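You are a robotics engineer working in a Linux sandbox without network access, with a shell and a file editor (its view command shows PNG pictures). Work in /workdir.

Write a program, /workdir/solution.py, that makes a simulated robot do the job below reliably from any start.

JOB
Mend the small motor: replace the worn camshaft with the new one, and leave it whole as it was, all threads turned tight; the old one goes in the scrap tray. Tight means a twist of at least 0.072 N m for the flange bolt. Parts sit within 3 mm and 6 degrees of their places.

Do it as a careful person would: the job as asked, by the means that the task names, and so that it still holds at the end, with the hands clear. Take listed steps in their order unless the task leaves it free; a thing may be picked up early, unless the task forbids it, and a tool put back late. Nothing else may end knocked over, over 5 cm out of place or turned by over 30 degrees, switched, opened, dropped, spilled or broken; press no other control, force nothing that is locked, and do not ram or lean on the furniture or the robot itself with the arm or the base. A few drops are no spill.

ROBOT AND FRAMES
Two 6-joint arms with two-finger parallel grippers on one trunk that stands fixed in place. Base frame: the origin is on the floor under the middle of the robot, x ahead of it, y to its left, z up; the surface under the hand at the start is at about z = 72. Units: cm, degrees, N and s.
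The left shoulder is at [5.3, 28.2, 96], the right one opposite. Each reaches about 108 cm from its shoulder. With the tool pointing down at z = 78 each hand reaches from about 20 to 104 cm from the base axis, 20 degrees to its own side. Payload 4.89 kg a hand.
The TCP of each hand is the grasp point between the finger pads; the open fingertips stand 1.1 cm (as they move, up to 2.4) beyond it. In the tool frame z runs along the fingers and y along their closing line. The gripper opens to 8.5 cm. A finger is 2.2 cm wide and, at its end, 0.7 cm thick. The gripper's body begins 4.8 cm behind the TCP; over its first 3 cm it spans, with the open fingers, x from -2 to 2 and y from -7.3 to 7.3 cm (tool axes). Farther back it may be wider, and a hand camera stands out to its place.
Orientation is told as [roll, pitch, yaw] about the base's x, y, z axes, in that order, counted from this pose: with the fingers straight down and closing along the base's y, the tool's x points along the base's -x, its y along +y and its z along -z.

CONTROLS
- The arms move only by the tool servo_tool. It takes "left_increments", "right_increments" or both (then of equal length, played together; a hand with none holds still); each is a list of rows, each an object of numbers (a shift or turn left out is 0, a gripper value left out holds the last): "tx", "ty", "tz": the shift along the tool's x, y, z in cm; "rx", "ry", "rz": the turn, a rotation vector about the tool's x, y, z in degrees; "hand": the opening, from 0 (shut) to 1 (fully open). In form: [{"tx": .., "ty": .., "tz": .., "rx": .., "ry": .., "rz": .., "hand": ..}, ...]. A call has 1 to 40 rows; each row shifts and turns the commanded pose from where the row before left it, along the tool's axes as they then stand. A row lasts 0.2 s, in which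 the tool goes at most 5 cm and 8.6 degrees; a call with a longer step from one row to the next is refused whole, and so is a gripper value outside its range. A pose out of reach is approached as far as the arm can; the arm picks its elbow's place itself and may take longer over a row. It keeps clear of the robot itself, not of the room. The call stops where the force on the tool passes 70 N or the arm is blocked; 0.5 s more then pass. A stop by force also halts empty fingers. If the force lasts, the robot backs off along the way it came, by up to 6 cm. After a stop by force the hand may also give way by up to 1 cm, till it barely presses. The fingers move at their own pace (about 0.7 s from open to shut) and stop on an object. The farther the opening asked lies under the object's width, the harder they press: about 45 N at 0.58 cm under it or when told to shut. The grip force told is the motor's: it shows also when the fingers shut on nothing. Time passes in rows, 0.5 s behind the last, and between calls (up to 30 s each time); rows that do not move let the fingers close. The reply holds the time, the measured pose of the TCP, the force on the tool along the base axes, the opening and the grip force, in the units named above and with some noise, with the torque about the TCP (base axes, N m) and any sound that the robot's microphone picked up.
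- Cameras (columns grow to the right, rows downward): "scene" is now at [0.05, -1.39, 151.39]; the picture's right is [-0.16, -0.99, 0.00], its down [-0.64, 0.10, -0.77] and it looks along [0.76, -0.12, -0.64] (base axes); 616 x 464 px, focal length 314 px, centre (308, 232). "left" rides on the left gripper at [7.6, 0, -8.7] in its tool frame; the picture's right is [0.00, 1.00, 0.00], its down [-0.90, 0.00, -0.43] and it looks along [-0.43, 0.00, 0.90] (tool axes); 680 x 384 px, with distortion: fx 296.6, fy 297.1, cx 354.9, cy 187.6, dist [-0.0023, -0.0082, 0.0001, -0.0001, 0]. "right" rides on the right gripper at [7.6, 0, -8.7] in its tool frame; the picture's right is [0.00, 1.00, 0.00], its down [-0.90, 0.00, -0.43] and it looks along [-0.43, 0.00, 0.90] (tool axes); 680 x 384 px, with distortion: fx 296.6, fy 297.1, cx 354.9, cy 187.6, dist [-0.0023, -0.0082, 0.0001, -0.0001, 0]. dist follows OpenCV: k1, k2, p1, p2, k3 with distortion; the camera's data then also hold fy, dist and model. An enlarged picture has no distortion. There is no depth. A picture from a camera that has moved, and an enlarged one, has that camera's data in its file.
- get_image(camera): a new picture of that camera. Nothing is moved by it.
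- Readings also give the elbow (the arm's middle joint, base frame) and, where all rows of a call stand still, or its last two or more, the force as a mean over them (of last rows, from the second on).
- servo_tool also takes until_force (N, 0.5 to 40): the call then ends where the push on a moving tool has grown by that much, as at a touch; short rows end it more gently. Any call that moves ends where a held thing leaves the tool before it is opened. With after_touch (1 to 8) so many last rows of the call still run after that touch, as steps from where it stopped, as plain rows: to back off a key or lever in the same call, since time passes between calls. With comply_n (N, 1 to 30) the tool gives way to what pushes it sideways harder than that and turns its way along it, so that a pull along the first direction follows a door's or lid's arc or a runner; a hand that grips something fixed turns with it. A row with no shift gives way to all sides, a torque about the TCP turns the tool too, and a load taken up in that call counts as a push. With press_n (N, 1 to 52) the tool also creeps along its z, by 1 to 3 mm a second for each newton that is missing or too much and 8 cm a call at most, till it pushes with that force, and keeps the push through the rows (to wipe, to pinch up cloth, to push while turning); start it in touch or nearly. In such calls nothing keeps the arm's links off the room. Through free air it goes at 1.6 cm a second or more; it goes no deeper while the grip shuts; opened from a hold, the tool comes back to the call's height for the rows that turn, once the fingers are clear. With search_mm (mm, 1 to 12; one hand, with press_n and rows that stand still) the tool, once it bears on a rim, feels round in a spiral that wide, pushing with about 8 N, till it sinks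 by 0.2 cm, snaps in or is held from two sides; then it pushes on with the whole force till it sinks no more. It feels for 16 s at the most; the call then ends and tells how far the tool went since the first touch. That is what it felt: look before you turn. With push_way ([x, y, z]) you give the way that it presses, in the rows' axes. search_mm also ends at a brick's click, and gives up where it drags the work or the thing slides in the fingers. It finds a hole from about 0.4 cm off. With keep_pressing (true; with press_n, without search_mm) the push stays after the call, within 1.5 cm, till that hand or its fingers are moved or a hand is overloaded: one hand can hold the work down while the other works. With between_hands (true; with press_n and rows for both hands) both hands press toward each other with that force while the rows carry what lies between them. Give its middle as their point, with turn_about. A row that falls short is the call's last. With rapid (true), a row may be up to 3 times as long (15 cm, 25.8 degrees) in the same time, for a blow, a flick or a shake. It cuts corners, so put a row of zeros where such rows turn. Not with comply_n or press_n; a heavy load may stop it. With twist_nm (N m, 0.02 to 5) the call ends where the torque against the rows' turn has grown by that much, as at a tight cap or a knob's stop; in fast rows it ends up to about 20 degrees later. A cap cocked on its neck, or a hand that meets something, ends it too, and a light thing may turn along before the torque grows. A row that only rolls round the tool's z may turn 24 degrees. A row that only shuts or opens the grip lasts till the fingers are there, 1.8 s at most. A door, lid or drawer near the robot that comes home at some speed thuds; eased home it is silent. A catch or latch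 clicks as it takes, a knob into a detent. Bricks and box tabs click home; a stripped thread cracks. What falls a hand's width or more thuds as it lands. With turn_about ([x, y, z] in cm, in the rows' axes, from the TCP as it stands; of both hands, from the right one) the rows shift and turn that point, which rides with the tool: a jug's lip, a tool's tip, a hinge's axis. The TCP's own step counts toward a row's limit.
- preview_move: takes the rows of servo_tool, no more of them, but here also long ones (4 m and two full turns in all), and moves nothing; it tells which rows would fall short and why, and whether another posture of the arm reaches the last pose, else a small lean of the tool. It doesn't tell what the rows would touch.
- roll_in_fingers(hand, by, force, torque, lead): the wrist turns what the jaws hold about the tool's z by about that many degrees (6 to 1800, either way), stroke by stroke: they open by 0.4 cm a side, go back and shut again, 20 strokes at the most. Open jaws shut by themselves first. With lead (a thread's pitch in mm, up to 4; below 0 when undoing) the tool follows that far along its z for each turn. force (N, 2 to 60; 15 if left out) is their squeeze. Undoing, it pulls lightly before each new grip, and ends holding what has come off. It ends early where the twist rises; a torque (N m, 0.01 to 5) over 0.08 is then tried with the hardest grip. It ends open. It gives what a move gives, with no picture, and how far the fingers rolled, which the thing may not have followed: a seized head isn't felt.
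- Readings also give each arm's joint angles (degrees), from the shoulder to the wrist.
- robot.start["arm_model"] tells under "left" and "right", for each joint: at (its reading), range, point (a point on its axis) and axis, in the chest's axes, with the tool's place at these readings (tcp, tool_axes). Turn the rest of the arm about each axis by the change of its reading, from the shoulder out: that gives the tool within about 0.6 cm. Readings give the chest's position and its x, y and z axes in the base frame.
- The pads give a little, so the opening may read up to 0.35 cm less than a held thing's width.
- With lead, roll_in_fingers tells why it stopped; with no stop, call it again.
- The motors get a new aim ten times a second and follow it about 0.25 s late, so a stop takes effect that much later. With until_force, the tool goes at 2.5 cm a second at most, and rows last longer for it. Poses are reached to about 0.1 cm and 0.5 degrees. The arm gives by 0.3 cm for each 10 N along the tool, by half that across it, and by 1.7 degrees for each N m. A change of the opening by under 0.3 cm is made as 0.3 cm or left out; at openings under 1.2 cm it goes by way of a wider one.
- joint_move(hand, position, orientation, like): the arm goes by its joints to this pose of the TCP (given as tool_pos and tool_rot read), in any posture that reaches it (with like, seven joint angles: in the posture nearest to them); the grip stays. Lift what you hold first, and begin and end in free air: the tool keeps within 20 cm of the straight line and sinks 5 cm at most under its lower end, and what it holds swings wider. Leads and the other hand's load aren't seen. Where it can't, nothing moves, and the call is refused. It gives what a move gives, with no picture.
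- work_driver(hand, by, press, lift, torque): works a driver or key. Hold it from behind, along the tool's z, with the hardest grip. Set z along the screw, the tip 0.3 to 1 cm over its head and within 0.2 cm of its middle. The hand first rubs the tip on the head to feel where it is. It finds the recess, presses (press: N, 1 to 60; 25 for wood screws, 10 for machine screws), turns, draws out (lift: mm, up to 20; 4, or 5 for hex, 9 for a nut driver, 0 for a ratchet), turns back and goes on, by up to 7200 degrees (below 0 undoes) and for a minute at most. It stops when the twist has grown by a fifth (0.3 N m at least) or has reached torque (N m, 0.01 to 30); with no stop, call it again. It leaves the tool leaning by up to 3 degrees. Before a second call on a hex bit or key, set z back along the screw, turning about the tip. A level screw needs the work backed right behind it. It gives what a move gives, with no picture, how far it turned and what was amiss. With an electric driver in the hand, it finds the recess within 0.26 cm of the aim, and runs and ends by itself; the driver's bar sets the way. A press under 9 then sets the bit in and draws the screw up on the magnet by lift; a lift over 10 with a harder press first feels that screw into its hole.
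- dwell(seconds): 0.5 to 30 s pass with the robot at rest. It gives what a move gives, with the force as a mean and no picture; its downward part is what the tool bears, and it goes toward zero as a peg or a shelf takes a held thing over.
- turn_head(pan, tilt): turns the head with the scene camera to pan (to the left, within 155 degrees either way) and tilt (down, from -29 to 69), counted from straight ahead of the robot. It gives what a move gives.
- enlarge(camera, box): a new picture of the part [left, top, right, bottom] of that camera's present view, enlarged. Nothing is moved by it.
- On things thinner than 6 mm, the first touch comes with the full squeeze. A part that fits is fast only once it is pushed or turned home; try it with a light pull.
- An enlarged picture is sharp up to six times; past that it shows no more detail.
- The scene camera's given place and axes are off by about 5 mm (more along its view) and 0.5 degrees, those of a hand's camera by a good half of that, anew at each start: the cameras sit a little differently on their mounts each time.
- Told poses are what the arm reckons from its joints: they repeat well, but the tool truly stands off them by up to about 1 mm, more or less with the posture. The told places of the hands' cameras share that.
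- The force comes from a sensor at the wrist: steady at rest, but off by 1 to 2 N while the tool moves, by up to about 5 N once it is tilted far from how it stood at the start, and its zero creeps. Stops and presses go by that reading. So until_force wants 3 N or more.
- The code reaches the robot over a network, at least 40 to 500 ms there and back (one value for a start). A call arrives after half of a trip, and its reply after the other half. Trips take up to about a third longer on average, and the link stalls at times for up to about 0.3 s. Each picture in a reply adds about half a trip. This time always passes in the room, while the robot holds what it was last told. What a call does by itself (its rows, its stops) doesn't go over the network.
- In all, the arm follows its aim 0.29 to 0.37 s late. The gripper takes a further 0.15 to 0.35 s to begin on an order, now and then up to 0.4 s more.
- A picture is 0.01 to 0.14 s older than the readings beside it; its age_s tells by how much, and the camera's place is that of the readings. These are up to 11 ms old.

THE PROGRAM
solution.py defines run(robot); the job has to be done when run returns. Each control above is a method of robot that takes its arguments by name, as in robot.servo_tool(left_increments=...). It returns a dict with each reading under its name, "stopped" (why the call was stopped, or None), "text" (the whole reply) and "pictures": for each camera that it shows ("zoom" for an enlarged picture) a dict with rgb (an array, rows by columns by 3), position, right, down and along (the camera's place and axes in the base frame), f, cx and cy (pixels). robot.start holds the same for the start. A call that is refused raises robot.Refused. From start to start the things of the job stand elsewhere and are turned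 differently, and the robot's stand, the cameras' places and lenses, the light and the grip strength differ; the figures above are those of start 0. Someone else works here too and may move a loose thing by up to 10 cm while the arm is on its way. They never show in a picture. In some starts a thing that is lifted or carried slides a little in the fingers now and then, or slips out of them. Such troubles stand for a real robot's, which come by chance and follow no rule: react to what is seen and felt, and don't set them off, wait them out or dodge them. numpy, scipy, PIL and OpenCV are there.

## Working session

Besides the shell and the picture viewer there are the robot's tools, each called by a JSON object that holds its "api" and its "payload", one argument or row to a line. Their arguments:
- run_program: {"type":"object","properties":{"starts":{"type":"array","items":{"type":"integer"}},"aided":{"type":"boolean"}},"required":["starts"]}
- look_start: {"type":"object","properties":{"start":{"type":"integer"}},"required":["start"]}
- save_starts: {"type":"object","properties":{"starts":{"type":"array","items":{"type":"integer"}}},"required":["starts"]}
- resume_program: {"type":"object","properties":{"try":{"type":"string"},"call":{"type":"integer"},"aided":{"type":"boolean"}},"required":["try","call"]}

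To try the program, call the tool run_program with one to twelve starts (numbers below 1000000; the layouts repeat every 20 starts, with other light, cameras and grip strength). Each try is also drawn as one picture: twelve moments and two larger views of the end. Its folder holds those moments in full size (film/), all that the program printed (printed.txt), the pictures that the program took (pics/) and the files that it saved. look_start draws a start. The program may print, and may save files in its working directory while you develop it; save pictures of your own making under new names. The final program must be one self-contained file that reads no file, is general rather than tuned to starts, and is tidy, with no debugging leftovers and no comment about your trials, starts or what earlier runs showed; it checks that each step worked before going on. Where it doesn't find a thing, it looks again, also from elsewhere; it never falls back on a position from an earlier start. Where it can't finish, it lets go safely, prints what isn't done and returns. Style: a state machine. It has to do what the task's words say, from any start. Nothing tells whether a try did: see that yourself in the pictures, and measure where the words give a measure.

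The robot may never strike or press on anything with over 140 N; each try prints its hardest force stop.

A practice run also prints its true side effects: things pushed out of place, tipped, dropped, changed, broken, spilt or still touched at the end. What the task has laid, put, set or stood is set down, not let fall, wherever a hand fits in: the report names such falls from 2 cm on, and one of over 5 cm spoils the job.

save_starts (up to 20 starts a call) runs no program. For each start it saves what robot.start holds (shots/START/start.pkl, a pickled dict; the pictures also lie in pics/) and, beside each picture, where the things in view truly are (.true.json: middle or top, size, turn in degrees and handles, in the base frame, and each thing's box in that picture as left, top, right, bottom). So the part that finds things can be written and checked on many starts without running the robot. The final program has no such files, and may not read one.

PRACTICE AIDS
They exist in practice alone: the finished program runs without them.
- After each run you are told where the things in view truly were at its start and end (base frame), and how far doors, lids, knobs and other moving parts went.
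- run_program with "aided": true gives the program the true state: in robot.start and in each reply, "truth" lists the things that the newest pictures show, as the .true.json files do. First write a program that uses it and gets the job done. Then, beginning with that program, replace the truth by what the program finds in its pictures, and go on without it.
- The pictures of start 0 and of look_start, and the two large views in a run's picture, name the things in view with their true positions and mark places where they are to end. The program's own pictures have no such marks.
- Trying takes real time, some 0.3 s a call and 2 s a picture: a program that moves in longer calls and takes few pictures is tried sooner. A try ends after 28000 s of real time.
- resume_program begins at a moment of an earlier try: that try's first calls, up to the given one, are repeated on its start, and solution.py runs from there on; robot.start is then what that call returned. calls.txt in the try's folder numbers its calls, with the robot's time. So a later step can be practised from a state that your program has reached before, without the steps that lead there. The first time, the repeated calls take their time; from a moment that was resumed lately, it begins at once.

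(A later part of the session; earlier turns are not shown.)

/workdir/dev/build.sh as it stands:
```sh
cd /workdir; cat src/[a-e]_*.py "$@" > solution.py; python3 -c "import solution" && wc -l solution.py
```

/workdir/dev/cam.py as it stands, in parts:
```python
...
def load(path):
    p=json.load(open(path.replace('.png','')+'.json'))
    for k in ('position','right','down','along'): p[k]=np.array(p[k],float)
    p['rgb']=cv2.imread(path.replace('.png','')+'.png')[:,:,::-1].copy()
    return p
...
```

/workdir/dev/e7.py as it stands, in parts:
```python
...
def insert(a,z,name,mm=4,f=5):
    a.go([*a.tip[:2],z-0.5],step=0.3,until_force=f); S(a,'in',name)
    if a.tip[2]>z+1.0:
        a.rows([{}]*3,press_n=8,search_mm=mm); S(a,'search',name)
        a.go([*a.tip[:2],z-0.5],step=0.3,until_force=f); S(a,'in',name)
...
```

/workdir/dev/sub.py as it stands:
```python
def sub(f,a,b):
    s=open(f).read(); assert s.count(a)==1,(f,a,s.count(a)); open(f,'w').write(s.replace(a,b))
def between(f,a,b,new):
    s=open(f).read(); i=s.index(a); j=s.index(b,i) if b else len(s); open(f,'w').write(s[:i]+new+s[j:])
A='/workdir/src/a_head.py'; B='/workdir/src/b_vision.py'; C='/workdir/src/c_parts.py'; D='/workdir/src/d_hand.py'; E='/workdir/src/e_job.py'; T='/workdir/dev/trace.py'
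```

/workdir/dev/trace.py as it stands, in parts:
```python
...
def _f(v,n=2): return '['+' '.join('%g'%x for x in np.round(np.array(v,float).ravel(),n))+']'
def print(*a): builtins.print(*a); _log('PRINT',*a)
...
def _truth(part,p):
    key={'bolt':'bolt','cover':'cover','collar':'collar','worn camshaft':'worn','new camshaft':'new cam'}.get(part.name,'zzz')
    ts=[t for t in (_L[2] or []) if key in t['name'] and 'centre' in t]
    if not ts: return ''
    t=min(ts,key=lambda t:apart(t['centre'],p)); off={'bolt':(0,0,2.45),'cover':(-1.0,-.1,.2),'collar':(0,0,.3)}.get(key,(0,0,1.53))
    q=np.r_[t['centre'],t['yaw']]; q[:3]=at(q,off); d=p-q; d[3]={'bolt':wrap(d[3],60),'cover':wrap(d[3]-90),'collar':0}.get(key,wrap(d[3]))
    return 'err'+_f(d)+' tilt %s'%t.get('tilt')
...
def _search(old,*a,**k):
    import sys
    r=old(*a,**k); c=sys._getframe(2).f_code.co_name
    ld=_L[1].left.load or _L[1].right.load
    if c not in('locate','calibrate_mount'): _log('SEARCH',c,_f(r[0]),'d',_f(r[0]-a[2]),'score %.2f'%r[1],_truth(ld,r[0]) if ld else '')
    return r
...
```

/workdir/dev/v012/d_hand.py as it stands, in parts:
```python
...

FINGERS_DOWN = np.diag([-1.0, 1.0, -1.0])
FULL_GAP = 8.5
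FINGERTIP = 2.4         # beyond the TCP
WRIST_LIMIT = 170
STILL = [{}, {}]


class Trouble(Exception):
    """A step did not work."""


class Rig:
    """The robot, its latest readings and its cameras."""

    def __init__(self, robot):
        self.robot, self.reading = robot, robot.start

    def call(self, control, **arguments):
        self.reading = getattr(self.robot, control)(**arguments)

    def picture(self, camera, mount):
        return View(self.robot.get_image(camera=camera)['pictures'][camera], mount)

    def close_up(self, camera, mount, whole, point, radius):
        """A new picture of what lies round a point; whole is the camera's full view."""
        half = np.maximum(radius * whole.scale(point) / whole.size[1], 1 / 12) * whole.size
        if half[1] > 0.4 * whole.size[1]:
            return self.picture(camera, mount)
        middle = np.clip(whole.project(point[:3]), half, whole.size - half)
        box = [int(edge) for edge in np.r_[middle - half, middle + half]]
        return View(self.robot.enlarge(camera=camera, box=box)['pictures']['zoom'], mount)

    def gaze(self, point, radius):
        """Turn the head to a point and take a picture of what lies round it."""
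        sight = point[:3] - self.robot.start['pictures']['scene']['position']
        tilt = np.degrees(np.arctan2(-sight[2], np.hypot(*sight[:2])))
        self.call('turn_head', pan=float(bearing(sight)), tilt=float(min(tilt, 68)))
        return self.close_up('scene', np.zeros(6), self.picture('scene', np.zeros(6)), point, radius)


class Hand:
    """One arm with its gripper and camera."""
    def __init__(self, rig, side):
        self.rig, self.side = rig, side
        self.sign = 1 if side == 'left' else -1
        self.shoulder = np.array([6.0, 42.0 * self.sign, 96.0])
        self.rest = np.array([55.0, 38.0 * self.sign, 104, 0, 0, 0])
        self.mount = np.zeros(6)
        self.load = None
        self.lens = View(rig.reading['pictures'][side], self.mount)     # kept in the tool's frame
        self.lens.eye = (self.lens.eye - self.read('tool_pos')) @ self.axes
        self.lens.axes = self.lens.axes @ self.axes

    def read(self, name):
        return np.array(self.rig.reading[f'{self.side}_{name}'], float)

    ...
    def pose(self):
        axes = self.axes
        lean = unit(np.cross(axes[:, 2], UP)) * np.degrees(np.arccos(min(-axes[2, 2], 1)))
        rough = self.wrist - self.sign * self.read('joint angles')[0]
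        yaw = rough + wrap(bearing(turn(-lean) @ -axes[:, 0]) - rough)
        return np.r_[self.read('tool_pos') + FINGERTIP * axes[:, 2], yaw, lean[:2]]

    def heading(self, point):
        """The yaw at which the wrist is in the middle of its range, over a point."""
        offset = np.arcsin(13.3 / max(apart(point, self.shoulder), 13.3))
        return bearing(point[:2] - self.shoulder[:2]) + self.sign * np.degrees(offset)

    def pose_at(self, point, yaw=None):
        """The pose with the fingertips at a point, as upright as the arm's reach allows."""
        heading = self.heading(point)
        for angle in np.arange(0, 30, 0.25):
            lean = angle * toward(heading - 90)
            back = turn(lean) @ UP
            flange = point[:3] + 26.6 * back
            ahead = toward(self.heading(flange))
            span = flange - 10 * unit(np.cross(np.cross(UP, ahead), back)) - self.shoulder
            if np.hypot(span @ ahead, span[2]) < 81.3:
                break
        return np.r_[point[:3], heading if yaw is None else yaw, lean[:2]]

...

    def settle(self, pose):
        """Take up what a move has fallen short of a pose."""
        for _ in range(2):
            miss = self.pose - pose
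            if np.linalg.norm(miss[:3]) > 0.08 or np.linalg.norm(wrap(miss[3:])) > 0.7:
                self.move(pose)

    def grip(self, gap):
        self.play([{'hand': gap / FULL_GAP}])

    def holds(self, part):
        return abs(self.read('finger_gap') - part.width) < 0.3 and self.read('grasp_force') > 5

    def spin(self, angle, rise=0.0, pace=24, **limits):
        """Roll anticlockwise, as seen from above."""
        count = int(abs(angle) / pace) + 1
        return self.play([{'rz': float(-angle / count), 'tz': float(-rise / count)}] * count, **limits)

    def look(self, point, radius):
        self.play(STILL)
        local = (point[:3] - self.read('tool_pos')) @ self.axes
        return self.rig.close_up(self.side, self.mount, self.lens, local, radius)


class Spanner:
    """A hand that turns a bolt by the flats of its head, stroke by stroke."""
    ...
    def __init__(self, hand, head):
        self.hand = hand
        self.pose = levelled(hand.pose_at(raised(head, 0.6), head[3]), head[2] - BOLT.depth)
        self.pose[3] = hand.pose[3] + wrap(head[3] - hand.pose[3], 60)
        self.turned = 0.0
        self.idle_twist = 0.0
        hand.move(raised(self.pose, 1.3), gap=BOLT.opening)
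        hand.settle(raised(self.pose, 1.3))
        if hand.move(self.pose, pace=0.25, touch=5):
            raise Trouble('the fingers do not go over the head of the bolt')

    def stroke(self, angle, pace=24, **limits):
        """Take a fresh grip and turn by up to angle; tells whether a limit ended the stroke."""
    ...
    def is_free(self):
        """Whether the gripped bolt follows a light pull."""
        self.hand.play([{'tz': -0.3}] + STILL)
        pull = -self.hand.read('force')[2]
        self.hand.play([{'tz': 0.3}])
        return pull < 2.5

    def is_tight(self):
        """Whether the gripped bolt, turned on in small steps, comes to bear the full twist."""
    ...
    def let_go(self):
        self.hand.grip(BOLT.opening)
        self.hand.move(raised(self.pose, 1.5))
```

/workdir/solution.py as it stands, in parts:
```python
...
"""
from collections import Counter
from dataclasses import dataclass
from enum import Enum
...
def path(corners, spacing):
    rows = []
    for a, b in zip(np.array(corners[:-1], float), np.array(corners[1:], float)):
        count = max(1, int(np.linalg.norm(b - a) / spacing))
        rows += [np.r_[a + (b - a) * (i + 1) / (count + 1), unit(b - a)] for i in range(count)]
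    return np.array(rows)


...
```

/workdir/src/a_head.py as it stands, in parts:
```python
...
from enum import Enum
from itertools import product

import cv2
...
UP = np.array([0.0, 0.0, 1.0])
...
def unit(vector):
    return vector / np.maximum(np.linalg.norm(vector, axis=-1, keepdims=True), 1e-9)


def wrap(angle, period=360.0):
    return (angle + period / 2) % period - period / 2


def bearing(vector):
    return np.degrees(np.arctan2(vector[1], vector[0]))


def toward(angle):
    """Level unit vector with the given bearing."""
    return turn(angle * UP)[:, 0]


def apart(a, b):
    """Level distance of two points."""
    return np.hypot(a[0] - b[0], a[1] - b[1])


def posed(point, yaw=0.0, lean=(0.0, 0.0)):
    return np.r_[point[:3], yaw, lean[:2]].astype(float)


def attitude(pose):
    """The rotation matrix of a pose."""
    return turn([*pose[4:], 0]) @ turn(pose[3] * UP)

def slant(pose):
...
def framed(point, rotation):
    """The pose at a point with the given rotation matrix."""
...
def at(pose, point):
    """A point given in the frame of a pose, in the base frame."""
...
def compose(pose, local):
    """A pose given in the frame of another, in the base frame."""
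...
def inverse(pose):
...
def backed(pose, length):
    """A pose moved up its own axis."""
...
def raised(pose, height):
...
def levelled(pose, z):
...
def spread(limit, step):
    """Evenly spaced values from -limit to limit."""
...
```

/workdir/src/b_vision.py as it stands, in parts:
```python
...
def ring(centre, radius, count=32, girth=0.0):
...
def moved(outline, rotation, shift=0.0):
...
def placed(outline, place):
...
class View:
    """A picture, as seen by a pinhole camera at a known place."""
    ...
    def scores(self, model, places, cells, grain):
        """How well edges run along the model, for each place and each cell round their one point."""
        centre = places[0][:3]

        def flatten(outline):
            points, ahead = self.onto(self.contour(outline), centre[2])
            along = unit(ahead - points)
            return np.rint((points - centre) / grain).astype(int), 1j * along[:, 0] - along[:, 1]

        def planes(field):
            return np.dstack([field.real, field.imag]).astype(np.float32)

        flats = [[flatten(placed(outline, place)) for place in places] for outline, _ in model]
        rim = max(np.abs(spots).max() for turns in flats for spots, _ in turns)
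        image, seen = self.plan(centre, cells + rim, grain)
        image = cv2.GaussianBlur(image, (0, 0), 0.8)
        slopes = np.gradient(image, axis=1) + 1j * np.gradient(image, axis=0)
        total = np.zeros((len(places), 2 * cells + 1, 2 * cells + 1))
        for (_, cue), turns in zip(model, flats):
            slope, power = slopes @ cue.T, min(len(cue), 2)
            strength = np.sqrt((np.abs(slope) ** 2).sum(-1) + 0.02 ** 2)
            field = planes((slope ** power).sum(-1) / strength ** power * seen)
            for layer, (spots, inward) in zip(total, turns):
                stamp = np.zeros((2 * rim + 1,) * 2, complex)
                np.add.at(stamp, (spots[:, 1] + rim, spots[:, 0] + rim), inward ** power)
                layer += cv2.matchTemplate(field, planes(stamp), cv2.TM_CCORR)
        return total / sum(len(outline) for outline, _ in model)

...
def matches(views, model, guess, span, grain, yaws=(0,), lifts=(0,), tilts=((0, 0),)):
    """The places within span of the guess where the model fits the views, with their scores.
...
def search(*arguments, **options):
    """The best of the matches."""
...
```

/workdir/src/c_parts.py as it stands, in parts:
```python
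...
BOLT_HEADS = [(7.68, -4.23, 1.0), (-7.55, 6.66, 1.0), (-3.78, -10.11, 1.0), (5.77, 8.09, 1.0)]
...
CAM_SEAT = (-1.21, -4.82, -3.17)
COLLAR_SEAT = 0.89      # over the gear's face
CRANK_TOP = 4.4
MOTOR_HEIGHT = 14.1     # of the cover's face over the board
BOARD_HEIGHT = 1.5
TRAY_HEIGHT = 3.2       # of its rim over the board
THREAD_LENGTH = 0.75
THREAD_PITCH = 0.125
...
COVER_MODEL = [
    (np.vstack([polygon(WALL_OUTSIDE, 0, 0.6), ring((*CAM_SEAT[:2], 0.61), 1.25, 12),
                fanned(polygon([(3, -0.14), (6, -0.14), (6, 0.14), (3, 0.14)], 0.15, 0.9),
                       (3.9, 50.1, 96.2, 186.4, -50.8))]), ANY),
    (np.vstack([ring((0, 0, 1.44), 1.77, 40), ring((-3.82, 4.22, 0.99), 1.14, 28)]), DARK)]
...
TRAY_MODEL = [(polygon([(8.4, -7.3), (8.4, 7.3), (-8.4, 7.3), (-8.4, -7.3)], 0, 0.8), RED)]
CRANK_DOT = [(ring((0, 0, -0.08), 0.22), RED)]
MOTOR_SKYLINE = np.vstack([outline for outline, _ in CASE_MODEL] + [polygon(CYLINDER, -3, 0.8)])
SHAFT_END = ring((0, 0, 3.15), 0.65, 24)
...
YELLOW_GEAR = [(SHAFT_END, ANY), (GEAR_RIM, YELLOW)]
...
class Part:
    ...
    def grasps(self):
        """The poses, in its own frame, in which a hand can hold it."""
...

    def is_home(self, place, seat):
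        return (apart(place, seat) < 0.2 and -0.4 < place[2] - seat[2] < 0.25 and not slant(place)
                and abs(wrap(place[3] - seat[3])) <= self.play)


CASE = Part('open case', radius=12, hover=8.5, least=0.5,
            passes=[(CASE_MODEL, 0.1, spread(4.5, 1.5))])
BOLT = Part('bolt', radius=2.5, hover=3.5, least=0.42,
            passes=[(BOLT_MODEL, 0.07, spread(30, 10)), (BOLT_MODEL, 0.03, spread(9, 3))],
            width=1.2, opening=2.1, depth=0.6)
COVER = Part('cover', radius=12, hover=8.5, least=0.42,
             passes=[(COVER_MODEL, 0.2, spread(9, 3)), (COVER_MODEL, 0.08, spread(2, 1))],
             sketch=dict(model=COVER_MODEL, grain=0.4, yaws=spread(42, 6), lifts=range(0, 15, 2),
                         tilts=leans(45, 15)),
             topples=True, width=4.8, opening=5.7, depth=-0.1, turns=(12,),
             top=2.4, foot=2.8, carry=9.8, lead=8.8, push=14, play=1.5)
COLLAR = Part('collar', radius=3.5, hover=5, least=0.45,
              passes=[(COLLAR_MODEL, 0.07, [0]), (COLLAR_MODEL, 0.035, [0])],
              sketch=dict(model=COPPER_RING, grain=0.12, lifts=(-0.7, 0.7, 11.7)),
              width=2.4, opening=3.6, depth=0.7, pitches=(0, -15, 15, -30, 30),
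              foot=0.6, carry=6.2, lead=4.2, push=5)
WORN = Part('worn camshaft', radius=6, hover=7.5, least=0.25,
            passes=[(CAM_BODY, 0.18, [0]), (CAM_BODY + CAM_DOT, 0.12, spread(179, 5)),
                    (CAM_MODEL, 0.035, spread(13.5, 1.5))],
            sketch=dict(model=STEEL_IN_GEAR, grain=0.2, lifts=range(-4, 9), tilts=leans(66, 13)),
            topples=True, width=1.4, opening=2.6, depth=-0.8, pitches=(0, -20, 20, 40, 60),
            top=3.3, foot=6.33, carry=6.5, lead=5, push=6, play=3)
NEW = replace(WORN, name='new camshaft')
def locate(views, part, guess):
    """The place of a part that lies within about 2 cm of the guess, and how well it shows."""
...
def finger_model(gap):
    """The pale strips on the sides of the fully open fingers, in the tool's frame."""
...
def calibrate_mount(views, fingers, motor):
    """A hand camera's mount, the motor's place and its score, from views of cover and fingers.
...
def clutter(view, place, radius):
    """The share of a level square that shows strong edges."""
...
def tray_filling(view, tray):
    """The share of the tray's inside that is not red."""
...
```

```bash
cd /workdir && python3 - <<'E'
exec(open('dev/sub.py').read())
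between(D,"FINGERS_DOWN = ","class Rig:",'''FINGERS_DOWN = np.diag([-1.0, 1.0, -1.0])
FULL_GAP = 8.5
FINGERTIP = 2.4         # beyond the TCP
WRIST_LIMIT = 170
ARM_SPAN = 81.3         # from shoulder to wrist, with the elbow still a little bent
STILL = [{}, {}]
HAND_BOXES = np.array([[(-1.1, -2.8, 0), (1.1, 2.8, 6)],        # fingers
                       [(-2, -7.3, 5.5), (2, 7.3, 12)],         # knuckles
                       [(-3.8, -3.8, 11), (5.3, 3.8, 31)],      # body
                       [(-10, -1.5, 11), (0, 1.5, 15)]])        # camera


def room(pose, obstacles):
    """How far a hand in a pose stays from the nearest of some points; below 0 if it meets one."""
    points = ((obstacles - pose[:3]) @ attitude(pose))[:, None]
    return np.maximum(HAND_BOXES[:, 0] - points, points - HAND_BOXES[:, 1]).max(-1).min()


class Trouble(Exception):
    """A step did not work."""


class Stuck(Trouble):
    """A part does not follow a pull."""


''')
sub(D,"""        return self.close_up('scene', np.zeros(6), self.picture('scene', np.zeros(6)), point, radius)
""","""        mount = np.zeros(6)
        return self.close_up('scene', mount, self.picture('scene', mount), point, radius)
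""")
sub(D,"""        self.rest = np.array([55.0, 38.0 * self.sign, 104, 0, 0, 0])
        self.mount = np.zeros(6)
        self.load = None
        self.lens = View(rig.reading['pictures'][side], self.mount)     # kept in the tool's frame
""","""        self.rest = posed([55, 38 * self.sign, 104])
        self.mount = np.zeros(6)
        self.load = None    # the part that it holds
        self.grasp = None   # its pose in that part's frame
        self.lens = View(rig.reading['pictures'][side], self.mount)     # kept in the tool's frame
""")
between(D,"""        axes = self.axes
        lean = unit(np.cross(axes""","    def heading(","""        pose = backed(framed(self.read('tool_pos'), self.axes @ FINGERS_DOWN), -FINGERTIP)
        rough = self.wrist - self.sign * self.read('joint angles')[0]
        pose[3] = rough + wrap(pose[3] - rough)
        return pose

""")
between(D,"    def pose_at(","    def settle(",'''    def stretch(self, pose):
        """How far the wrist is from the shoulder in a pose."""
        flange = at(pose, 26.6 * UP)
        ahead = toward(self.heading(flange))
        wrist = flange - 10 * unit(np.cross(np.cross(UP, ahead), attitude(pose)[:, 2]))
        return np.hypot((wrist - self.shoulder) @ ahead, wrist[2] - self.shoulder[2])

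    def pose_at(self, point, yaw):
        """The pose with the fingertips at a point, as upright as the arm's reach allows."""
        for angle in np.arange(0, 30, 0.25):
            pose = posed(point, yaw, angle * toward(self.heading(point) - 90))
            if self.stretch(pose) < ARM_SPAN:
                break
        return pose

    def reaches(self, place):
        return apart(place, self.shoulder) > 30 and slant(self.pose_at(raised(place, 12), 0)) < 5

    def play(self, rows, **limits):
        """Run rows; tells whether one of the limits ended them."""
        for first in range(0, len(rows), 40):
            batch = {f'{self.side}_increments': rows[first:first + 40]}
            self.rig.call('servo_tool', **batch, **limits)
            stopped = self.rig.reading['stopped']
            if self.load and ('left the tool' in str(stopped) or not self.holds(self.load)):
                raise Trouble(f'the {self.load.name} slipped out of the fingers')
            if stopped and not limits:
                raise Trouble(f'the {self.side} hand was stopped: {stopped}')
            if stopped:
                return True
        return False

    def move(self, pose, gap=None, pace=3.5, touch=None):
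        """Go straight to a pose, pace cm a row; with touch (N), tells whether it met something."""
        start, heading = self.pose, self.heading(pose)
        way = pose - start
        way[3] = heading + np.clip(wrap(pose[3] - heading), -WRIST_LIMIT, WRIST_LIMIT) - start[3]
        shares = np.ones(int(max(np.linalg.norm(way[:3]) / pace, np.linalg.norm(way[3:]) / 8)) + 1)
        if len(shares) > 1 and not touch:
            shares = np.r_[0.3, 0.7, shares[1:], 0.6, 0.25]
        position, axes, rows = self.read('tool_pos'), self.axes, []
        for share in np.cumsum(shares) / shares.sum():
            step = start + share * way
            next_position, next_axes = at(step, FINGERTIP * UP), attitude(step) @ FINGERS_DOWN
            row = np.r_[(next_position - position) @ axes,
                        Rotation.from_matrix(axes.T @ next_axes).as_rotvec(degrees=True)]
            rows.append(dict(zip(('tx', 'ty', 'tz', 'rx', 'ry', 'rz'), row.tolist())))
            position, axes = next_position, next_axes
        if gap is not None:
            rows[0]['hand'] = gap / FULL_GAP
        return self.play(rows, **({'until_force': touch} if touch else {}))

    def approach(self, pose, pace=0.5, touch=8):
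        """Go slowly to a pose; nothing is to be touched on the way."""
        if self.move(pose, pace=pace, touch=touch):
            raise Trouble(f'something is in the way of the {self.side} hand')

    def rise(self, z):
        """Go straight up to a level, unless already there."""
        if self.pose[2] < z - 0.3:
            if slant(self.pose) > 10:
                self.move(levelled(self.pose, z))
            self.move(self.pose_at(levelled(self.pose, z), self.pose[3]))

''')
sub(D,"""        return self.play([{'rz': float(-angle / count), 'tz': float(-rise / count)}] * count, **limits)
""","""        row = {'rz': float(-angle / count), 'tz': float(-rise / count)}
        return self.play([row] * count, **limits)
""")
sub(D,"""        if hand.move(self.pose, pace=0.25, touch=5):
            raise Trouble('the fingers do not go over the head of the bolt')
""","""        hand.approach(self.pose, pace=0.25, touch=5)
""")
E
cat > src/e_job.py <<'E'
# ------------------------------------------------------------------ the job

BENCH_HEIGHT = 72
BENCH = -MOTOR_HEIGHT - BOARD_HEIGHT    # in the motor's frame, like the spots to park parts on
PARKING_SPOTS = {COVER: [(1.7, 22.5, -MOTOR_HEIGHT), (-20, 20, BENCH)],
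                 COLLAR: [(-21, -8, BENCH), (-21, 0, BENCH)],
                 WORN: [(-17, -30, BENCH), (-25, -30, BENCH)],
                 NEW: [(-17, -20, BENCH), (-25, -20, BENCH)]}
ATTEMPTS = 5


class State(Enum):
    """The steps in their order; each is done by the method of Repair that bears its name."""
    SURVEY = 'find the motor, the new camshaft and the scrap tray'
    CALIBRATE = 'measure the motor with the hand cameras'
    UNDO_BOLT = 'undo the bolts'
    REMOVE_COVER = 'take off the cover'
    REMOVE_COLLAR = 'take off the thrust collar'
    SCRAP_WORN = 'lay the worn camshaft in the scrap tray'
    FIT_NEW = 'fit the new camshaft'
    FIT_COLLAR = 'put the thrust collar back'
    FIT_COVER = 'put the cover back'
    TIGHTEN_BOLT = 'tighten the bolts'
    WITHDRAW = 'take the hands clear'


class Repair:
    """The state machine, with what is known of the workplace."""

    def __init__(self, robot):
        self.rig = Rig(robot)
        self.troubles = (Trouble, robot.Refused)
        self.left, self.right = Hand(self.rig, 'left'), Hand(self.rig, 'right')
        self.motor = posed([0, 0, BENCH_HEIGHT - BENCH])
        self.tray = None
        self.parking = {}
        self.places = defaultdict(list)     # where each part may be, the likeliest first
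        self.falls = {}                     # where a part has left the fingers
        self.tried = []                     # yaws of the grips tried since one last held
        self.bolts = []                     # still to be undone, or to be tightened

    def run(self):
        state, failures = State.SURVEY, Counter()
        while state:
            try:
                state = getattr(self, state.name.lower())()
            except self.troubles as trouble:
                print(f'Trying to {state.value}: {trouble}.')
                failures[state] += 1
                self.attempt(self.free_hands)
                if failures[state] >= ATTEMPTS:
                    return self.give_up(state)
                if state is State.REMOVE_COVER and isinstance(trouble, Stuck):
                    state, self.bolts = State.UNDO_BOLT, list(BOLT_HEADS)
        print('The motor is mended.')

    def attempt(self, action):
        try:
            action()
        except self.troubles as trouble:
            print(f'Making safe: {trouble}.')

    def give_up(self, state):
        self.attempt(self.withdraw)
        steps = [step.value for step in State]
        print(f'Not done: {"; ".join(steps[steps.index(state.value):-1]) or state.value}.')

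    # ---- states

    def survey(self):
        self.withdraw()
        for x, y in ((75, 0), (75, 35), (75, -35), (45, 0), (100, 0)):
            guess = posed([x, y, BENCH_HEIGHT - BENCH])
            view = self.rig.gaze(guess, 25)
            guess, _ = search([view], COVER_MODEL, guess, 22, 0.3, spread(179, 4))
            view = self.rig.gaze(guess, 12)
            self.motor, score = search([view], COVER_MODEL, guess, 2, 0.15, spread(5, 1))
            if score > 0.44:
                break
        else:
            raise Trouble('the motor is not to be seen')
        board = levelled(self.motor, self.board)
        view = self.rig.gaze(board, 33)
        self.find_tray(view, raised(board, TRAY_HEIGHT), 40, 0.6, spread(89, 4))
        self.places[NEW] = [search([view], YELLOW_GEAR, raised(board, NEW.foot), 35, 0.3)[0]]
        for part, spots in PARKING_SPOTS.items():
            spots = [compose(self.motor, posed(spot)) for spot in spots]
            crowding = [max(clutter(view, spot, 0.7 * part.radius), 0.1) for spot in spots]
            self.parking[part] = raised(spots[np.argmin(crowding)], part.foot)
        return State.CALIBRATE

    def calibrate(self):
        for hand in (self.right, self.left):
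            views, fingers = [], []
            for swing, offset in ((0, (0, 0, 14)), (110, (2, 2, 9.5)), (-110, (2, -3, 9.5))):
                point = self.motor[:3] + offset
                self.travel(hand, point, hand.heading(point) + swing)
                views.append(hand.look(self.motor, 20))
                fingers.append([(moved(outline, hand.axes, hand.read('tool_pos')), cue)
                                for outline, cue in finger_model(hand.read('finger_gap'))])
            mount, motor, score = calibrate_mount(views, fingers, self.motor)
            if score < 0.5:
                raise Trouble(f'the {hand.side} camera does not show the motor clearly')
            self.places[NEW][0][:2] += (motor - self.motor)[:2]
            hand.mount, self.motor = mount, motor
        self.bolts = list(BOLT_HEADS)
        return State.UNDO_BOLT

    def undo_bolt(self):
        head, rise = self.next_bolt()
        spanner = Spanner(self.left, head)
        spanner.run(360 * max(THREAD_LENGTH - rise, 0) / THREAD_PITCH + 180)
        for _ in range(5):
            if spanner.is_free():
                break
            spanner.stroke(300)
        else:
            raise Trouble('a bolt does not come free')
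        spanner.let_go()
        self.bolts.pop(0)
        return State.UNDO_BOLT if self.bolts else State.REMOVE_COVER

    def remove_cover(self):
        self.expect(COVER, self.motor, likeliest=False)
        self.take(self.left, COVER, self.find(self.left, COVER))
        self.park(self.left)
        return State.REMOVE_COLLAR

    def remove_collar(self):
        self.motor = self.measure(self.right, CASE, self.motor)
        self.expect(COLLAR, raised(self.cam_seat, COLLAR_SEAT), likeliest=False)
        self.take(self.right, COLLAR, self.find(self.right, COLLAR))
        self.park(self.right)
        return State.SCRAP_WORN

    def scrap_worn(self):
        hand = self.right
        self.find_tray(self.overlook(hand, self.tray), self.tray, 12, 0.3, spread(30, 3))
        self.expect(WORN, self.cam_seat, likeliest=False)
        self.take_squarely(hand, WORN, self.find(hand, WORN))

        # The hand leans over, away from the motor, till the camshaft lies on its gear and foot.
        aside = toward(self.tray[3] + 90)
        aside *= np.sign(aside @ (self.tray - self.motor)[:3])
        point = self.tray[:3] + 2.8 * aside + 1.7 * UP
        lying = posed(point, bearing(aside), 55 * np.cross(UP, aside))
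        self.expect(WORN, compose(lying, inverse(hand.grasp)))
        hand.move(hand.pose_at([self.tray[0] - 6, self.tray[1], hand.pose[2]], 0), pace=2)
        hand.move(raised(lying, 11), pace=2)
        hand.move(raised(lying, 2.5), pace=2)
        if not hand.move(raised(lying, -1.5), pace=0.2, touch=3):
            raise Trouble('the floor of the tray is not where it should be')
        self.release(hand)
        hand.move(backed(hand.pose, 4), gap=3.5, pace=1.5)
        hand.move(raised(hand.pose, 8))
        if tray_filling(self.overlook(hand, self.tray), self.tray) < 0.04:
            raise Trouble('the worn camshaft is not in the tray')
        return State.FIT_NEW

    def fit_new(self):
        hand = self.right
        self.motor = self.measure(hand, CASE, self.motor)
        seat = self.cam_seat
        mark = levelled(self.motor, seat[2])
        for swing in (0, 25, -25):
            self.travel(hand, levelled(seat, self.clearance + 2), seat[3] + swing)
            dot, score = search([hand.look(mark, 4)], CRANK_DOT, mark, 2, 0.03)
            if score > 0.7:
                break
        else:
            raise Trouble('the red dot on the crank gear is not to be seen')
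        self.install(hand, NEW, posed(seat, bearing(dot - seat)))
        return State.FIT_COLLAR

    def fit_collar(self):
        seat = raised(self.cam_seat, COLLAR_SEAT)
        seat[:2] = self.measure(self.right, NEW, self.cam_seat)[:2]
        self.install(self.right, COLLAR, seat)
        return State.FIT_COVER

    def fit_cover(self):
        if COVER not in self.falls and apart(self.places[COVER][0], self.motor) > CASE.radius:
            self.motor = self.measure(self.left, CASE, self.motor)
        self.motor = self.install(self.left, COVER, self.motor)
        self.bolts = list(BOLT_HEADS)
        return State.TIGHTEN_BOLT

    def tighten_bolt(self):
        head, rise = self.next_bolt()
        spanner = Spanner(self.left, head)
        free_run = np.clip(rise - 0.05, 0, THREAD_LENGTH - 0.04)
        spanner.run(-360 * free_run / THREAD_PITCH, twist_nm=0.14)
        for _ in range(5):
            if spanner.stroke(-300, pace=4, twist_nm=0.08) and spanner.is_tight():
                break
        else:
            raise Trouble('a bolt does not get tight')
        spanner.let_go()
        if self.next_bolt()[1] > 0.2:
            raise Trouble('a bolt has jammed short of its seat')
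        self.bolts.pop(0)
        return State.TIGHTEN_BOLT if self.bolts else State.WITHDRAW

    def withdraw(self):
        for hand in (self.left, self.right):
            self.send_home(hand)

    # ---- where things are

    @property
    def board(self):
        return self.motor[2] - MOTOR_HEIGHT

    @property
    def clearance(self):
        """The height at which empty fingers pass over the motor."""
        return self.motor[2] + CRANK_TOP + 1

    @property
    def cam_seat(self):
        point = at(self.motor, CAM_SEAT)
        return posed(point, bearing(self.motor[:3] - point))

    def obstacles(self, part):
        """Points on the sides of what may stand in the way of a hand that goes for a part."""
        tops = [placed(MOTOR_SKYLINE, self.motor), placed(TRAY_MODEL[0][0], self.tray)]
        if part is not NEW and apart(self.places[NEW][0], self.motor) > CASE.radius:
            tops.append(placed(np.vstack([SHAFT_END, ring((0, 0, 0), 3.4)]), self.places[NEW][0]))
        return np.vstack([np.vstack(tops)[:, :3] - drop * UP for drop in range(16)])

    def expect(self, part, place, likeliest=True):
        others = [known for known in self.places[part] if apart(known, place) > 1]
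        self.places[part] = [place] + others if likeliest else others + [place]

    def find_tray(self, view, guess, span, grain, yaws):
        tray, score = search([view], TRAY_MODEL, guess, span, grain, yaws)
        if score < 0.7:
            raise Trouble('the scrap tray is not to be seen')
        self.tray = tray

    def overlook(self, hand, place, swing=0):
        """A wide picture from high over a place."""
        yaw = hand.heading(place) + swing
        self.travel(hand, levelled(place, self.clearance + 7)[:3] - 3 * toward(yaw), yaw)
        return hand.look(place, 30)

    def two_views(self, hand, part, guess, z):
        """Pictures from two sides of where a part may be, taken with the fingertips at level z."""
        views = []
        for swing in (-50, 50):
            self.travel(hand, levelled(guess, z), hand.heading(guess) + swing,
                        gap=max(part.opening, 0.7 * part.radius))
            views.append(hand.look(guess, part.radius))
        return views

    def inspect(self, hand, part, guess):
        """The place of a part near the guess, from a close look; None if it is not there."""
        obstacles = self.obstacles(part)
        for _ in range(3):
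            z = guess[2] + part.hover
            if np.any((apart(obstacles.T, guess) < 10) & (obstacles[:, 2] > z - 1)):
                z = max(z, self.clearance)
            place, score = locate(self.two_views(hand, part, guess, z), part, guess)
            if score < part.least:
                break
            if apart(place, guess) < 1.2 and slant(place - guess) < 3:
                return place
            guess = place
        return None

    def measure(self, hand, part, guess):
        place = self.inspect(hand, part, guess)
        if place is None:
            raise Trouble(f'the {part.name} is not to be seen where it should be')
        return place

    def is_twin(self, part, place):
        """Whether what looks like a part at a place would be the other camshaft."""
        return (part is WORN and apart(place, self.places[NEW][0]) < 3
                or part is NEW and apart(place, self.tray) < 8)

    def sightings(self, hand, part):
        """Whatever looks like a part, seen from safely high up round where it was last."""
        def candidates(views, guess, span):
            guess = posed(levelled(guess, floor), self.motor[3])
            for place, _ in matches(views, guess=guess, span=span, **part.sketch):
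                if hand.reaches(place) and not self.is_twin(part, place):
                    yield place

        floor = self.board - BOARD_HEIGHT / 2 + part.foot
        last = levelled(self.falls.get(part, self.places[part][0]), floor)
        lookouts = [(last, swing) for swing in (0, 110, -110)]
        lookouts += [(last + posed(15 * toward(angle)), 0) for angle in range(0, 360, 90)]
        for centre, swing in lookouts:
            if hand.reaches(centre):
                for spot in islice(candidates([self.overlook(hand, centre, swing)], centre, 14), 3):
                    views = self.two_views(hand, part, spot, self.clearance + 5)
                    place, score = locate(views, part, next(candidates(views, spot, 3.5), spot))
                    if score > part.least:
                        yield place

    def find(self, hand, part):
        known = [place for place in self.places[part]
                 if apart(place, self.falls.get(part, place)) < 8]
        for guess in chain(known, self.sightings(hand, part)):
            place = self.inspect(hand, part, guess)
            if place is not None and not self.is_twin(part, place):
                self.falls.pop(part, None)
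                self.expect(part, place)
                return place
        raise Trouble(f'the {part.name} is not to be found')

    def next_bolt(self):
        """The head of the bolt whose turn it is, and how far it stands over its seat."""
        seat = posed(at(self.motor, self.bolts[0]))
        head = self.measure(self.left, BOLT, seat)
        return head, head[2] - seat[2]

    # ---- moving and handling

    def send_home(self, hand):
        if np.linalg.norm((hand.pose - hand.rest)[:3]) > 2:
            hand.rise(self.clearance + 2)
            hand.move(hand.rest)

    def travel(self, hand, point, yaw, gap=FULL_GAP):
        """Take an empty hand to a point, over the motor and with the other hand out of the way."""
        self.send_home(self.right if hand is self.left else self.left)
        if np.linalg.norm(hand.pose[:3] - point[:3]) < 2:
            hand.move(hand.pose_at(point, yaw), gap)
            return
        hand.rise(self.clearance)
        hand.move(hand.pose_at(levelled(point, max(point[2], self.clearance)), yaw), gap)
        if point[2] < self.clearance:
            hand.approach(hand.pose_at(point, yaw))

    def strain(self, hand, pose, obstacles):
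        """How awkward a pose is, by its slant, the turn of the wrist, the reach and the room."""
        free = min(room(pose, obstacles), room(backed(pose, 3), obstacles))
        return (slant(pose) ** 2 / 30 + (wrap(pose[3] - hand.heading(pose)) / 45) ** 4
                + 10 * max(hand.stretch(pose) - ARM_SPAN, 0) + 150 * max(0.8 - free, 0))

    def best_grip(self, hand, part, place):
        """The hand's pose to take a part: as square and easy as may be, and unlike those tried."""
        def cost(grasp):
            pose = compose(place, grasp)
            return (self.strain(hand, pose, obstacles) + slant(grasp) ** 2 / 30
                    + 25 * (not part.is_square(grasp))
                    + sum(80 * np.cos(np.radians(pose[3] - yaw)) ** 4 for yaw in self.tried))

        obstacles = self.obstacles(part)
        return compose(place, min(part.grasps(), key=cost))

    def take(self, hand, part, place):
        """Grip a part and lift it."""
        pose = self.best_grip(hand, part, place)
        ready = backed(pose, part.depth + part.top + 1)
        hand.move(levelled(ready, hand.pose[2]), gap=part.opening)
        self.tried.append(pose[3])
        hand.approach(ready)
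        hand.settle(ready)
        model, grain, _ = part.passes[-1]
        if search([hand.look(place, part.radius)], model, place, 0.25, grain)[1] < 0.75 * part.least:
            self.tried.clear()
            raise Trouble(f'the {part.name} is no longer where it was')
        hand.approach(backed(pose, 0.5), pace=0.4, touch=5)
        if hand.move(pose, pace=0.08, touch=3):
            hand.move(levelled(pose, hand.pose[2] + 0.05))
        hand.grip(0)
        if not hand.holds(part):
            raise Trouble(f'the fingers have missed the {part.name}')
        self.tried.clear()
        pose[2:] = hand.pose[2:]
        hand.load, hand.grasp = part, compose(inverse(place), pose)
        if hand.move(compose(raised(backed(place, 1), 2), hand.grasp), pace=0.25, touch=15):
            hand.move(pose, pace=0.25, touch=15)
            self.release(hand)
            raise Stuck(f'the {part.name} does not come up')
        self.lift(hand)

    def take_squarely(self, hand, part, place):
        """Take a part so that it can be fitted; one that lies awkwardly is first stood aside."""
        for _ in range(3):
            self.take(hand, part, place)
            if part.is_square(hand.grasp) and not slant(place):
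                return
            self.park(hand)
            place = self.find(hand, part)
        raise Trouble(f'the {part.name} cannot be taken squarely')

    def lift(self, hand):
        part = hand.load
        z = max(hand.pose[2], self.motor[2] + part.carry - part.depth)
        hand.move(levelled(hand.pose, z), pace=1.5)

    def carry(self, hand, place, height):
        """Bring the held part to a height over a place.  Returns the pose that puts it there."""
        pose = compose(place, hand.grasp)
        self.expect(hand.load, place)
        hand.move(levelled(pose, max(hand.pose[2], pose[2] + height)), pace=2)
        hand.move(raised(pose, height), pace=2)
        return pose

    def release(self, hand):
        part, hand.load = hand.load, None
        hand.grip(part.opening)

    def park(self, hand):
        """Stand the held part on its parking spot, turned as suits the hand."""
        part, obstacles = hand.load, self.obstacles(hand.load)
        spots = [compose(self.parking[part], posed(0 * UP, yaw - part.turns[0])) for yaw in part.turns]
        spot = min(spots, key=lambda spot: self.strain(hand, compose(spot, hand.grasp), obstacles))
        if not hand.move(raised(self.carry(hand, spot, 2), -2), pace=0.15, touch=4):
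            raise Trouble(f'nothing bears the {part.name}')
        self.release(hand)
        hand.move(raised(hand.pose, part.depth + part.top + 2), pace=1.5)

    def held_place(self, hand):
        """Where the held part is seen; it may have slid down between the fingers."""
        guess = compose(hand.pose, inverse(hand.grasp))
        model, grain, _ = hand.load.passes[-1]
        view = hand.look(guess, hand.load.radius)
        return search([view], model, guess, 0.09, grain, spread(2, 1), spread(1, 0.08) - 0.6)[0]

    def feel_in(self, hand, seat):
        """Lower the held part into its seat, feeling round where it sticks, and let it go."""
        part = hand.load
        pose = self.carry(hand, seat, part.lead)
        hand.settle(raised(pose, part.lead))
        for _ in range(4):
            hand.move(raised(pose, -0.8), pace=0.2, touch=part.push)
            if self.held_place(hand)[2] < seat[2] + 0.35:
                break
            hand.play(STILL, press_n=part.push + 3, search_mm=3)
            hand.play([{'rz': angle} for angle in (1, 1, -1, -1, -1, -1, 1, 1)], press_n=part.push)
            pose[:2] = hand.pose[:2]
        else:
            raise Trouble(f'the {part.name} does not go into its seat')
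        self.release(hand)
        hand.move(levelled(hand.pose, self.clearance), pace=1.5)

    def install(self, hand, part, seat):
        """Put a part in its seat.  Returns the place where it is then seen."""
        place = self.find(hand, part)
        if not part.is_home(place, seat):
            self.take_squarely(hand, part, place)
            self.feel_in(hand, seat)
            place = self.measure(hand, part, seat)
            self.expect(part, place)
            if not part.is_home(place, seat):
                raise Trouble(f'the {part.name} is not home in its seat')
        return place

    def free_hands(self):
        """After a trouble: set down what is still held, note where a lost part fell, and open."""
        self.rig.call('dwell', seconds=1.5)
        for hand in (self.left, self.right):
            if hand.load and hand.holds(hand.load):
                self.attempt(lambda: (self.lift(hand), self.park(hand)))
            if hand.load and not hand.holds(hand.load):
                self.falls[hand.load] = posed(hand.pose)
                self.release(hand)
            elif not hand.load and hand.read('grasp_force') > 5:
                hand.grip(min(float(hand.read('finger_gap')) + 1, FULL_GAP))


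def run(robot):
    Repair(robot).run()
E
python3 - <<'E'
exec(open('/workdir/dev/sub.py').read())
sub(C,"""    def is_home(self""","""    def is_square(self, grasp):
        return slant(grasp) < 3 and abs(wrap(grasp[3] - self.turns[0], 180)) < 5

    def is_home(self""")
sub(T,"""q=np.r_[t['centre'],t['yaw']]; q[:3]=at(q,off); d=p-q;""","""q=posed(t['centre'],t['yaw'],p[4:]); q[:3]=at(q,off); d=(p-q)[:4];""")
sub(T,"d',_f(r[0]-a[2])","d',_f((r[0]-a[2])[:4])")
E
sh dev/build.sh dev/trace.py; awk 'length>100{print FILENAME": "FNR}' src/*.py
```

```text
1268 solution.py
src/b_vision.py: 104
src/e_job.py: 363
src/e_job.py: 411
```

```bash
cd /workdir && python3 - <<'E'
exec(open('/workdir/dev/sub.py').read())
sub(A,"from collections import Counter\n","from collections import Counter, defaultdict\n")
sub(A,"from itertools import product\n","from itertools import chain, islice, product\n")
sub(B,"How well edges run along the model, for each place and each cell round their one point.","How well edges run along the model, for each place and each cell round their point.")
sub(C,"radius=12, hover=8.5, least=0.42","radius=12, hover=9.5, least=0.42")
sub(E,"""    def attempt(self, action):
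        try:
            action()
""","""    def attempt(self, action, *arguments):
        try:
            action(*arguments)
""")
sub(E,"""        if search([hand.look(place, part.radius)], model, place, 0.25, grain)[1] < 0.75 * part.least:
""","""        _, score = search([hand.look(place, part.radius)], model, place, 0.25, grain)
        if score < 0.75 * part.least:
""")
sub(E,"""does not come up')
        self.lift(hand)
""","""does not come up')
""")
sub(E,'"""Grip a part and lift it."""','"""Grip a part and ease it off its rest."""')
sub(E,"""        hand.move(hand.pose_at([self.tray[0] - 6""","""        self.lift(hand)
        hand.move(hand.pose_at([self.tray[0] - 6""")
sub(E,"""        self.expect(hand.load, place)
        hand.move(levelled(pose, max""","""        self.expect(hand.load, place)
        self.lift(hand)
        hand.move(levelled(pose, max""")
between(E,"    def park(","    def held_place(",'''    def park(self, hand):
        """Stand the held part on its parking spot, turned as suits the hand."""
        part, obstacles = hand.load, self.obstacles(hand.load)
        spots = [posed(self.parking[part], self.motor[3] + yaw - part.turns[0])
                 for yaw in part.turns]
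        spot = min(spots, key=lambda spot: self.strain(hand, compose(spot, hand.grasp), obstacles))
        self.carry(hand, spot, 2)
        self.lower(hand, 4)
        self.release(hand)
        self.places[part] = [spot]
        hand.move(raised(hand.pose, part.depth + part.top + 2), pace=1.5)

    def lower(self, hand, most):
        """Let the held part down till something bears it."""
        if not hand.move(raised(hand.pose, -most), pace=0.15, touch=3.5):
            raise Trouble(f'nothing bears the {hand.load.name}')

''')
sub(E,"""        if not hand.move(raised(lying, -1.5), pace=0.2, touch=3):
            raise Trouble('the floor of the tray is not where it should be')
""","""        self.lower(hand, 4)
""")
between(E,"    def install(","def run(robot)",'''    def install(self, hand, part, seat):
        """Put a part in its seat.  Returns the place where it is then seen."""
        place = self.find(hand, part)
        try:
            self.take_squarely(hand, part, place)
            self.feel_in(hand, seat)
        except Stuck:
            if not part.is_home(place, seat):
                raise
        place = self.measure(hand, part, seat)
        self.places[part] = [place]
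        if not part.is_home(place, seat):
            raise Trouble(f'the {part.name} is not home in its seat')
        return place

    def free_hands(self):
        """After a trouble: set down what is still held, note where a lost part fell, and open."""
        self.rig.call('dwell', seconds=1.5)
        for hand in (self.left, self.right):
            if hand.load and hand.holds(hand.load):
                self.attempt(self.park, hand)
            if hand.load and hand.holds(hand.load):
                self.attempt(self.lower, hand, hand.pose[2] - BENCH_HEIGHT)
            if hand.load:
                self.falls[hand.load] = posed(hand.pose)
                self.release(hand)
            elif hand.read('grasp_force') > 5:
                hand.grip(min(float(hand.read('finger_gap')) + 1, FULL_GAP))


''')
E
sh dev/build.sh dev/trace.py; awk 'length>100{print FILENAME": "FNR}' src/*.py
cat > tmp/t6.py <<'E'
import pickle,sys
sys.path.insert(0,'.')
from solution import *
np.set_printoptions(precision=1,suppress=True,linewidth=200)
class Rb:
    Refused=KeyError; start=pickle.load(open('shots/0/start.pkl','rb'))
j=Repair(Rb)
def lean(a,b): return a*np.cross(UP,toward(b))
for sh in ((0,0),(-10,5),(-10,-5)):
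    j.motor=posed(np.r_[sh,0]+[80.3,6,87.6]); P=lambda p,y=0,l=(0,0): compose(j.motor,posed(p,y,l))
    j.tray=P((11,-29,-10.9)); j.places[NEW]=[P((-4.8,-23.5,-7.4))]
    cases=[(COVER,j.motor),(COVER,P((1.7,22.5,-11.3))),(COLLAR,raised(j.cam_seat,.89)),(WORN,j.cam_seat),(NEW,j.places[NEW][0]),(COLLAR,P((-21,-8,-15),30))]
    if sh==(0,0): cases+=[(COLLAR,P((-x,-3,-15))) for x in (10.6,11.5,12.7,14,16)]+[(COLLAR,P((-5,-14,-13.5))),(WORN,P((11,-29,-7.4))),(WORN,P((16,-29,-7.4))),(WORN,P((-3,-17,-10.8),30,lean(63,-90))),(NEW,P((-3,-17,-10.8),30,lean(63,-90))),(WORN,P((-4,-13.3,-10.8),30,lean(63,200))),(WORN,P((-.3,-22,-9.8),30,lean(52,230))),(NEW,P((-1.3,-5.7,-4.1),63,lean(32,50))),(NEW,P((-17,-20,-12.2),63,lean(63,0)))]
    for part,pl in cases:
        h=j.left if part is COVER else j.right; pose=j.best_grip(h,part,pl); g=compose(inverse(pl),pose)
        print(sh,part.name[:6],pl[:3]-j.motor[:3],'pose',pose-j.motor,'grasp',g,'room %.1f stretch %.1f'%(room(pose,j.obstacles(part)),h.stretch(pose)),part.is_square(g),h.reaches(pl))
E
python3 tmp/t6.py
```

```text
1281 solution.py
(0, 0) cover [0. 0. 0.] pose [ 0.   0.   0.1 12.   0.   0. ] grasp [ 0.   0.   0.1 12.   0.   0. ] room -0.9 stretch 73.8 True TrueTraceback (most recent call last):
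  File "/workdir/tmp/t6.py", line 16, in <module>
    print(sh,part.name[:6],pl[:3]-j.motor[:3],'pose',pose-j.motor,'grasp',g,'room %.1f stretch %.1f'%(room(pose,j.obstacles(part)),h.stretch(pose)),part.is_square(g),h.reaches(pl))
    ~~~~~^^^^^^^^^^^^^^^^^^^^^^^^^^^^^^^^^^^^^^^^^^^^^^^^^^^^^^^^^^^^^^^^^^^^^^^^^^^^^^^^^^^^^^^^^^^^^^^^^^^^^^^^^^^^^^^^^^^^^^^^^^^^^^^^^^^^^^^^^^^^^^^^^^^^^^^^^^^^^^^^^^^^^^^^^^^
  File "/workdir/solution.py", line 1230, in print
    def print(*a): builtins.print(*a); _log('PRINT',*a)
                                       ~~~~^^^^^^^^^^^^
  File "/workdir/solution.py", line 1228, in _log
    builtins.print('[%.0f]'%_L[1].rig.reading['clock'],*a,file=_L[0]); _L[0].flush()
                            ^^^^^^^^^
AttributeError: 'NoneType' object has no attribute 'rig'
```

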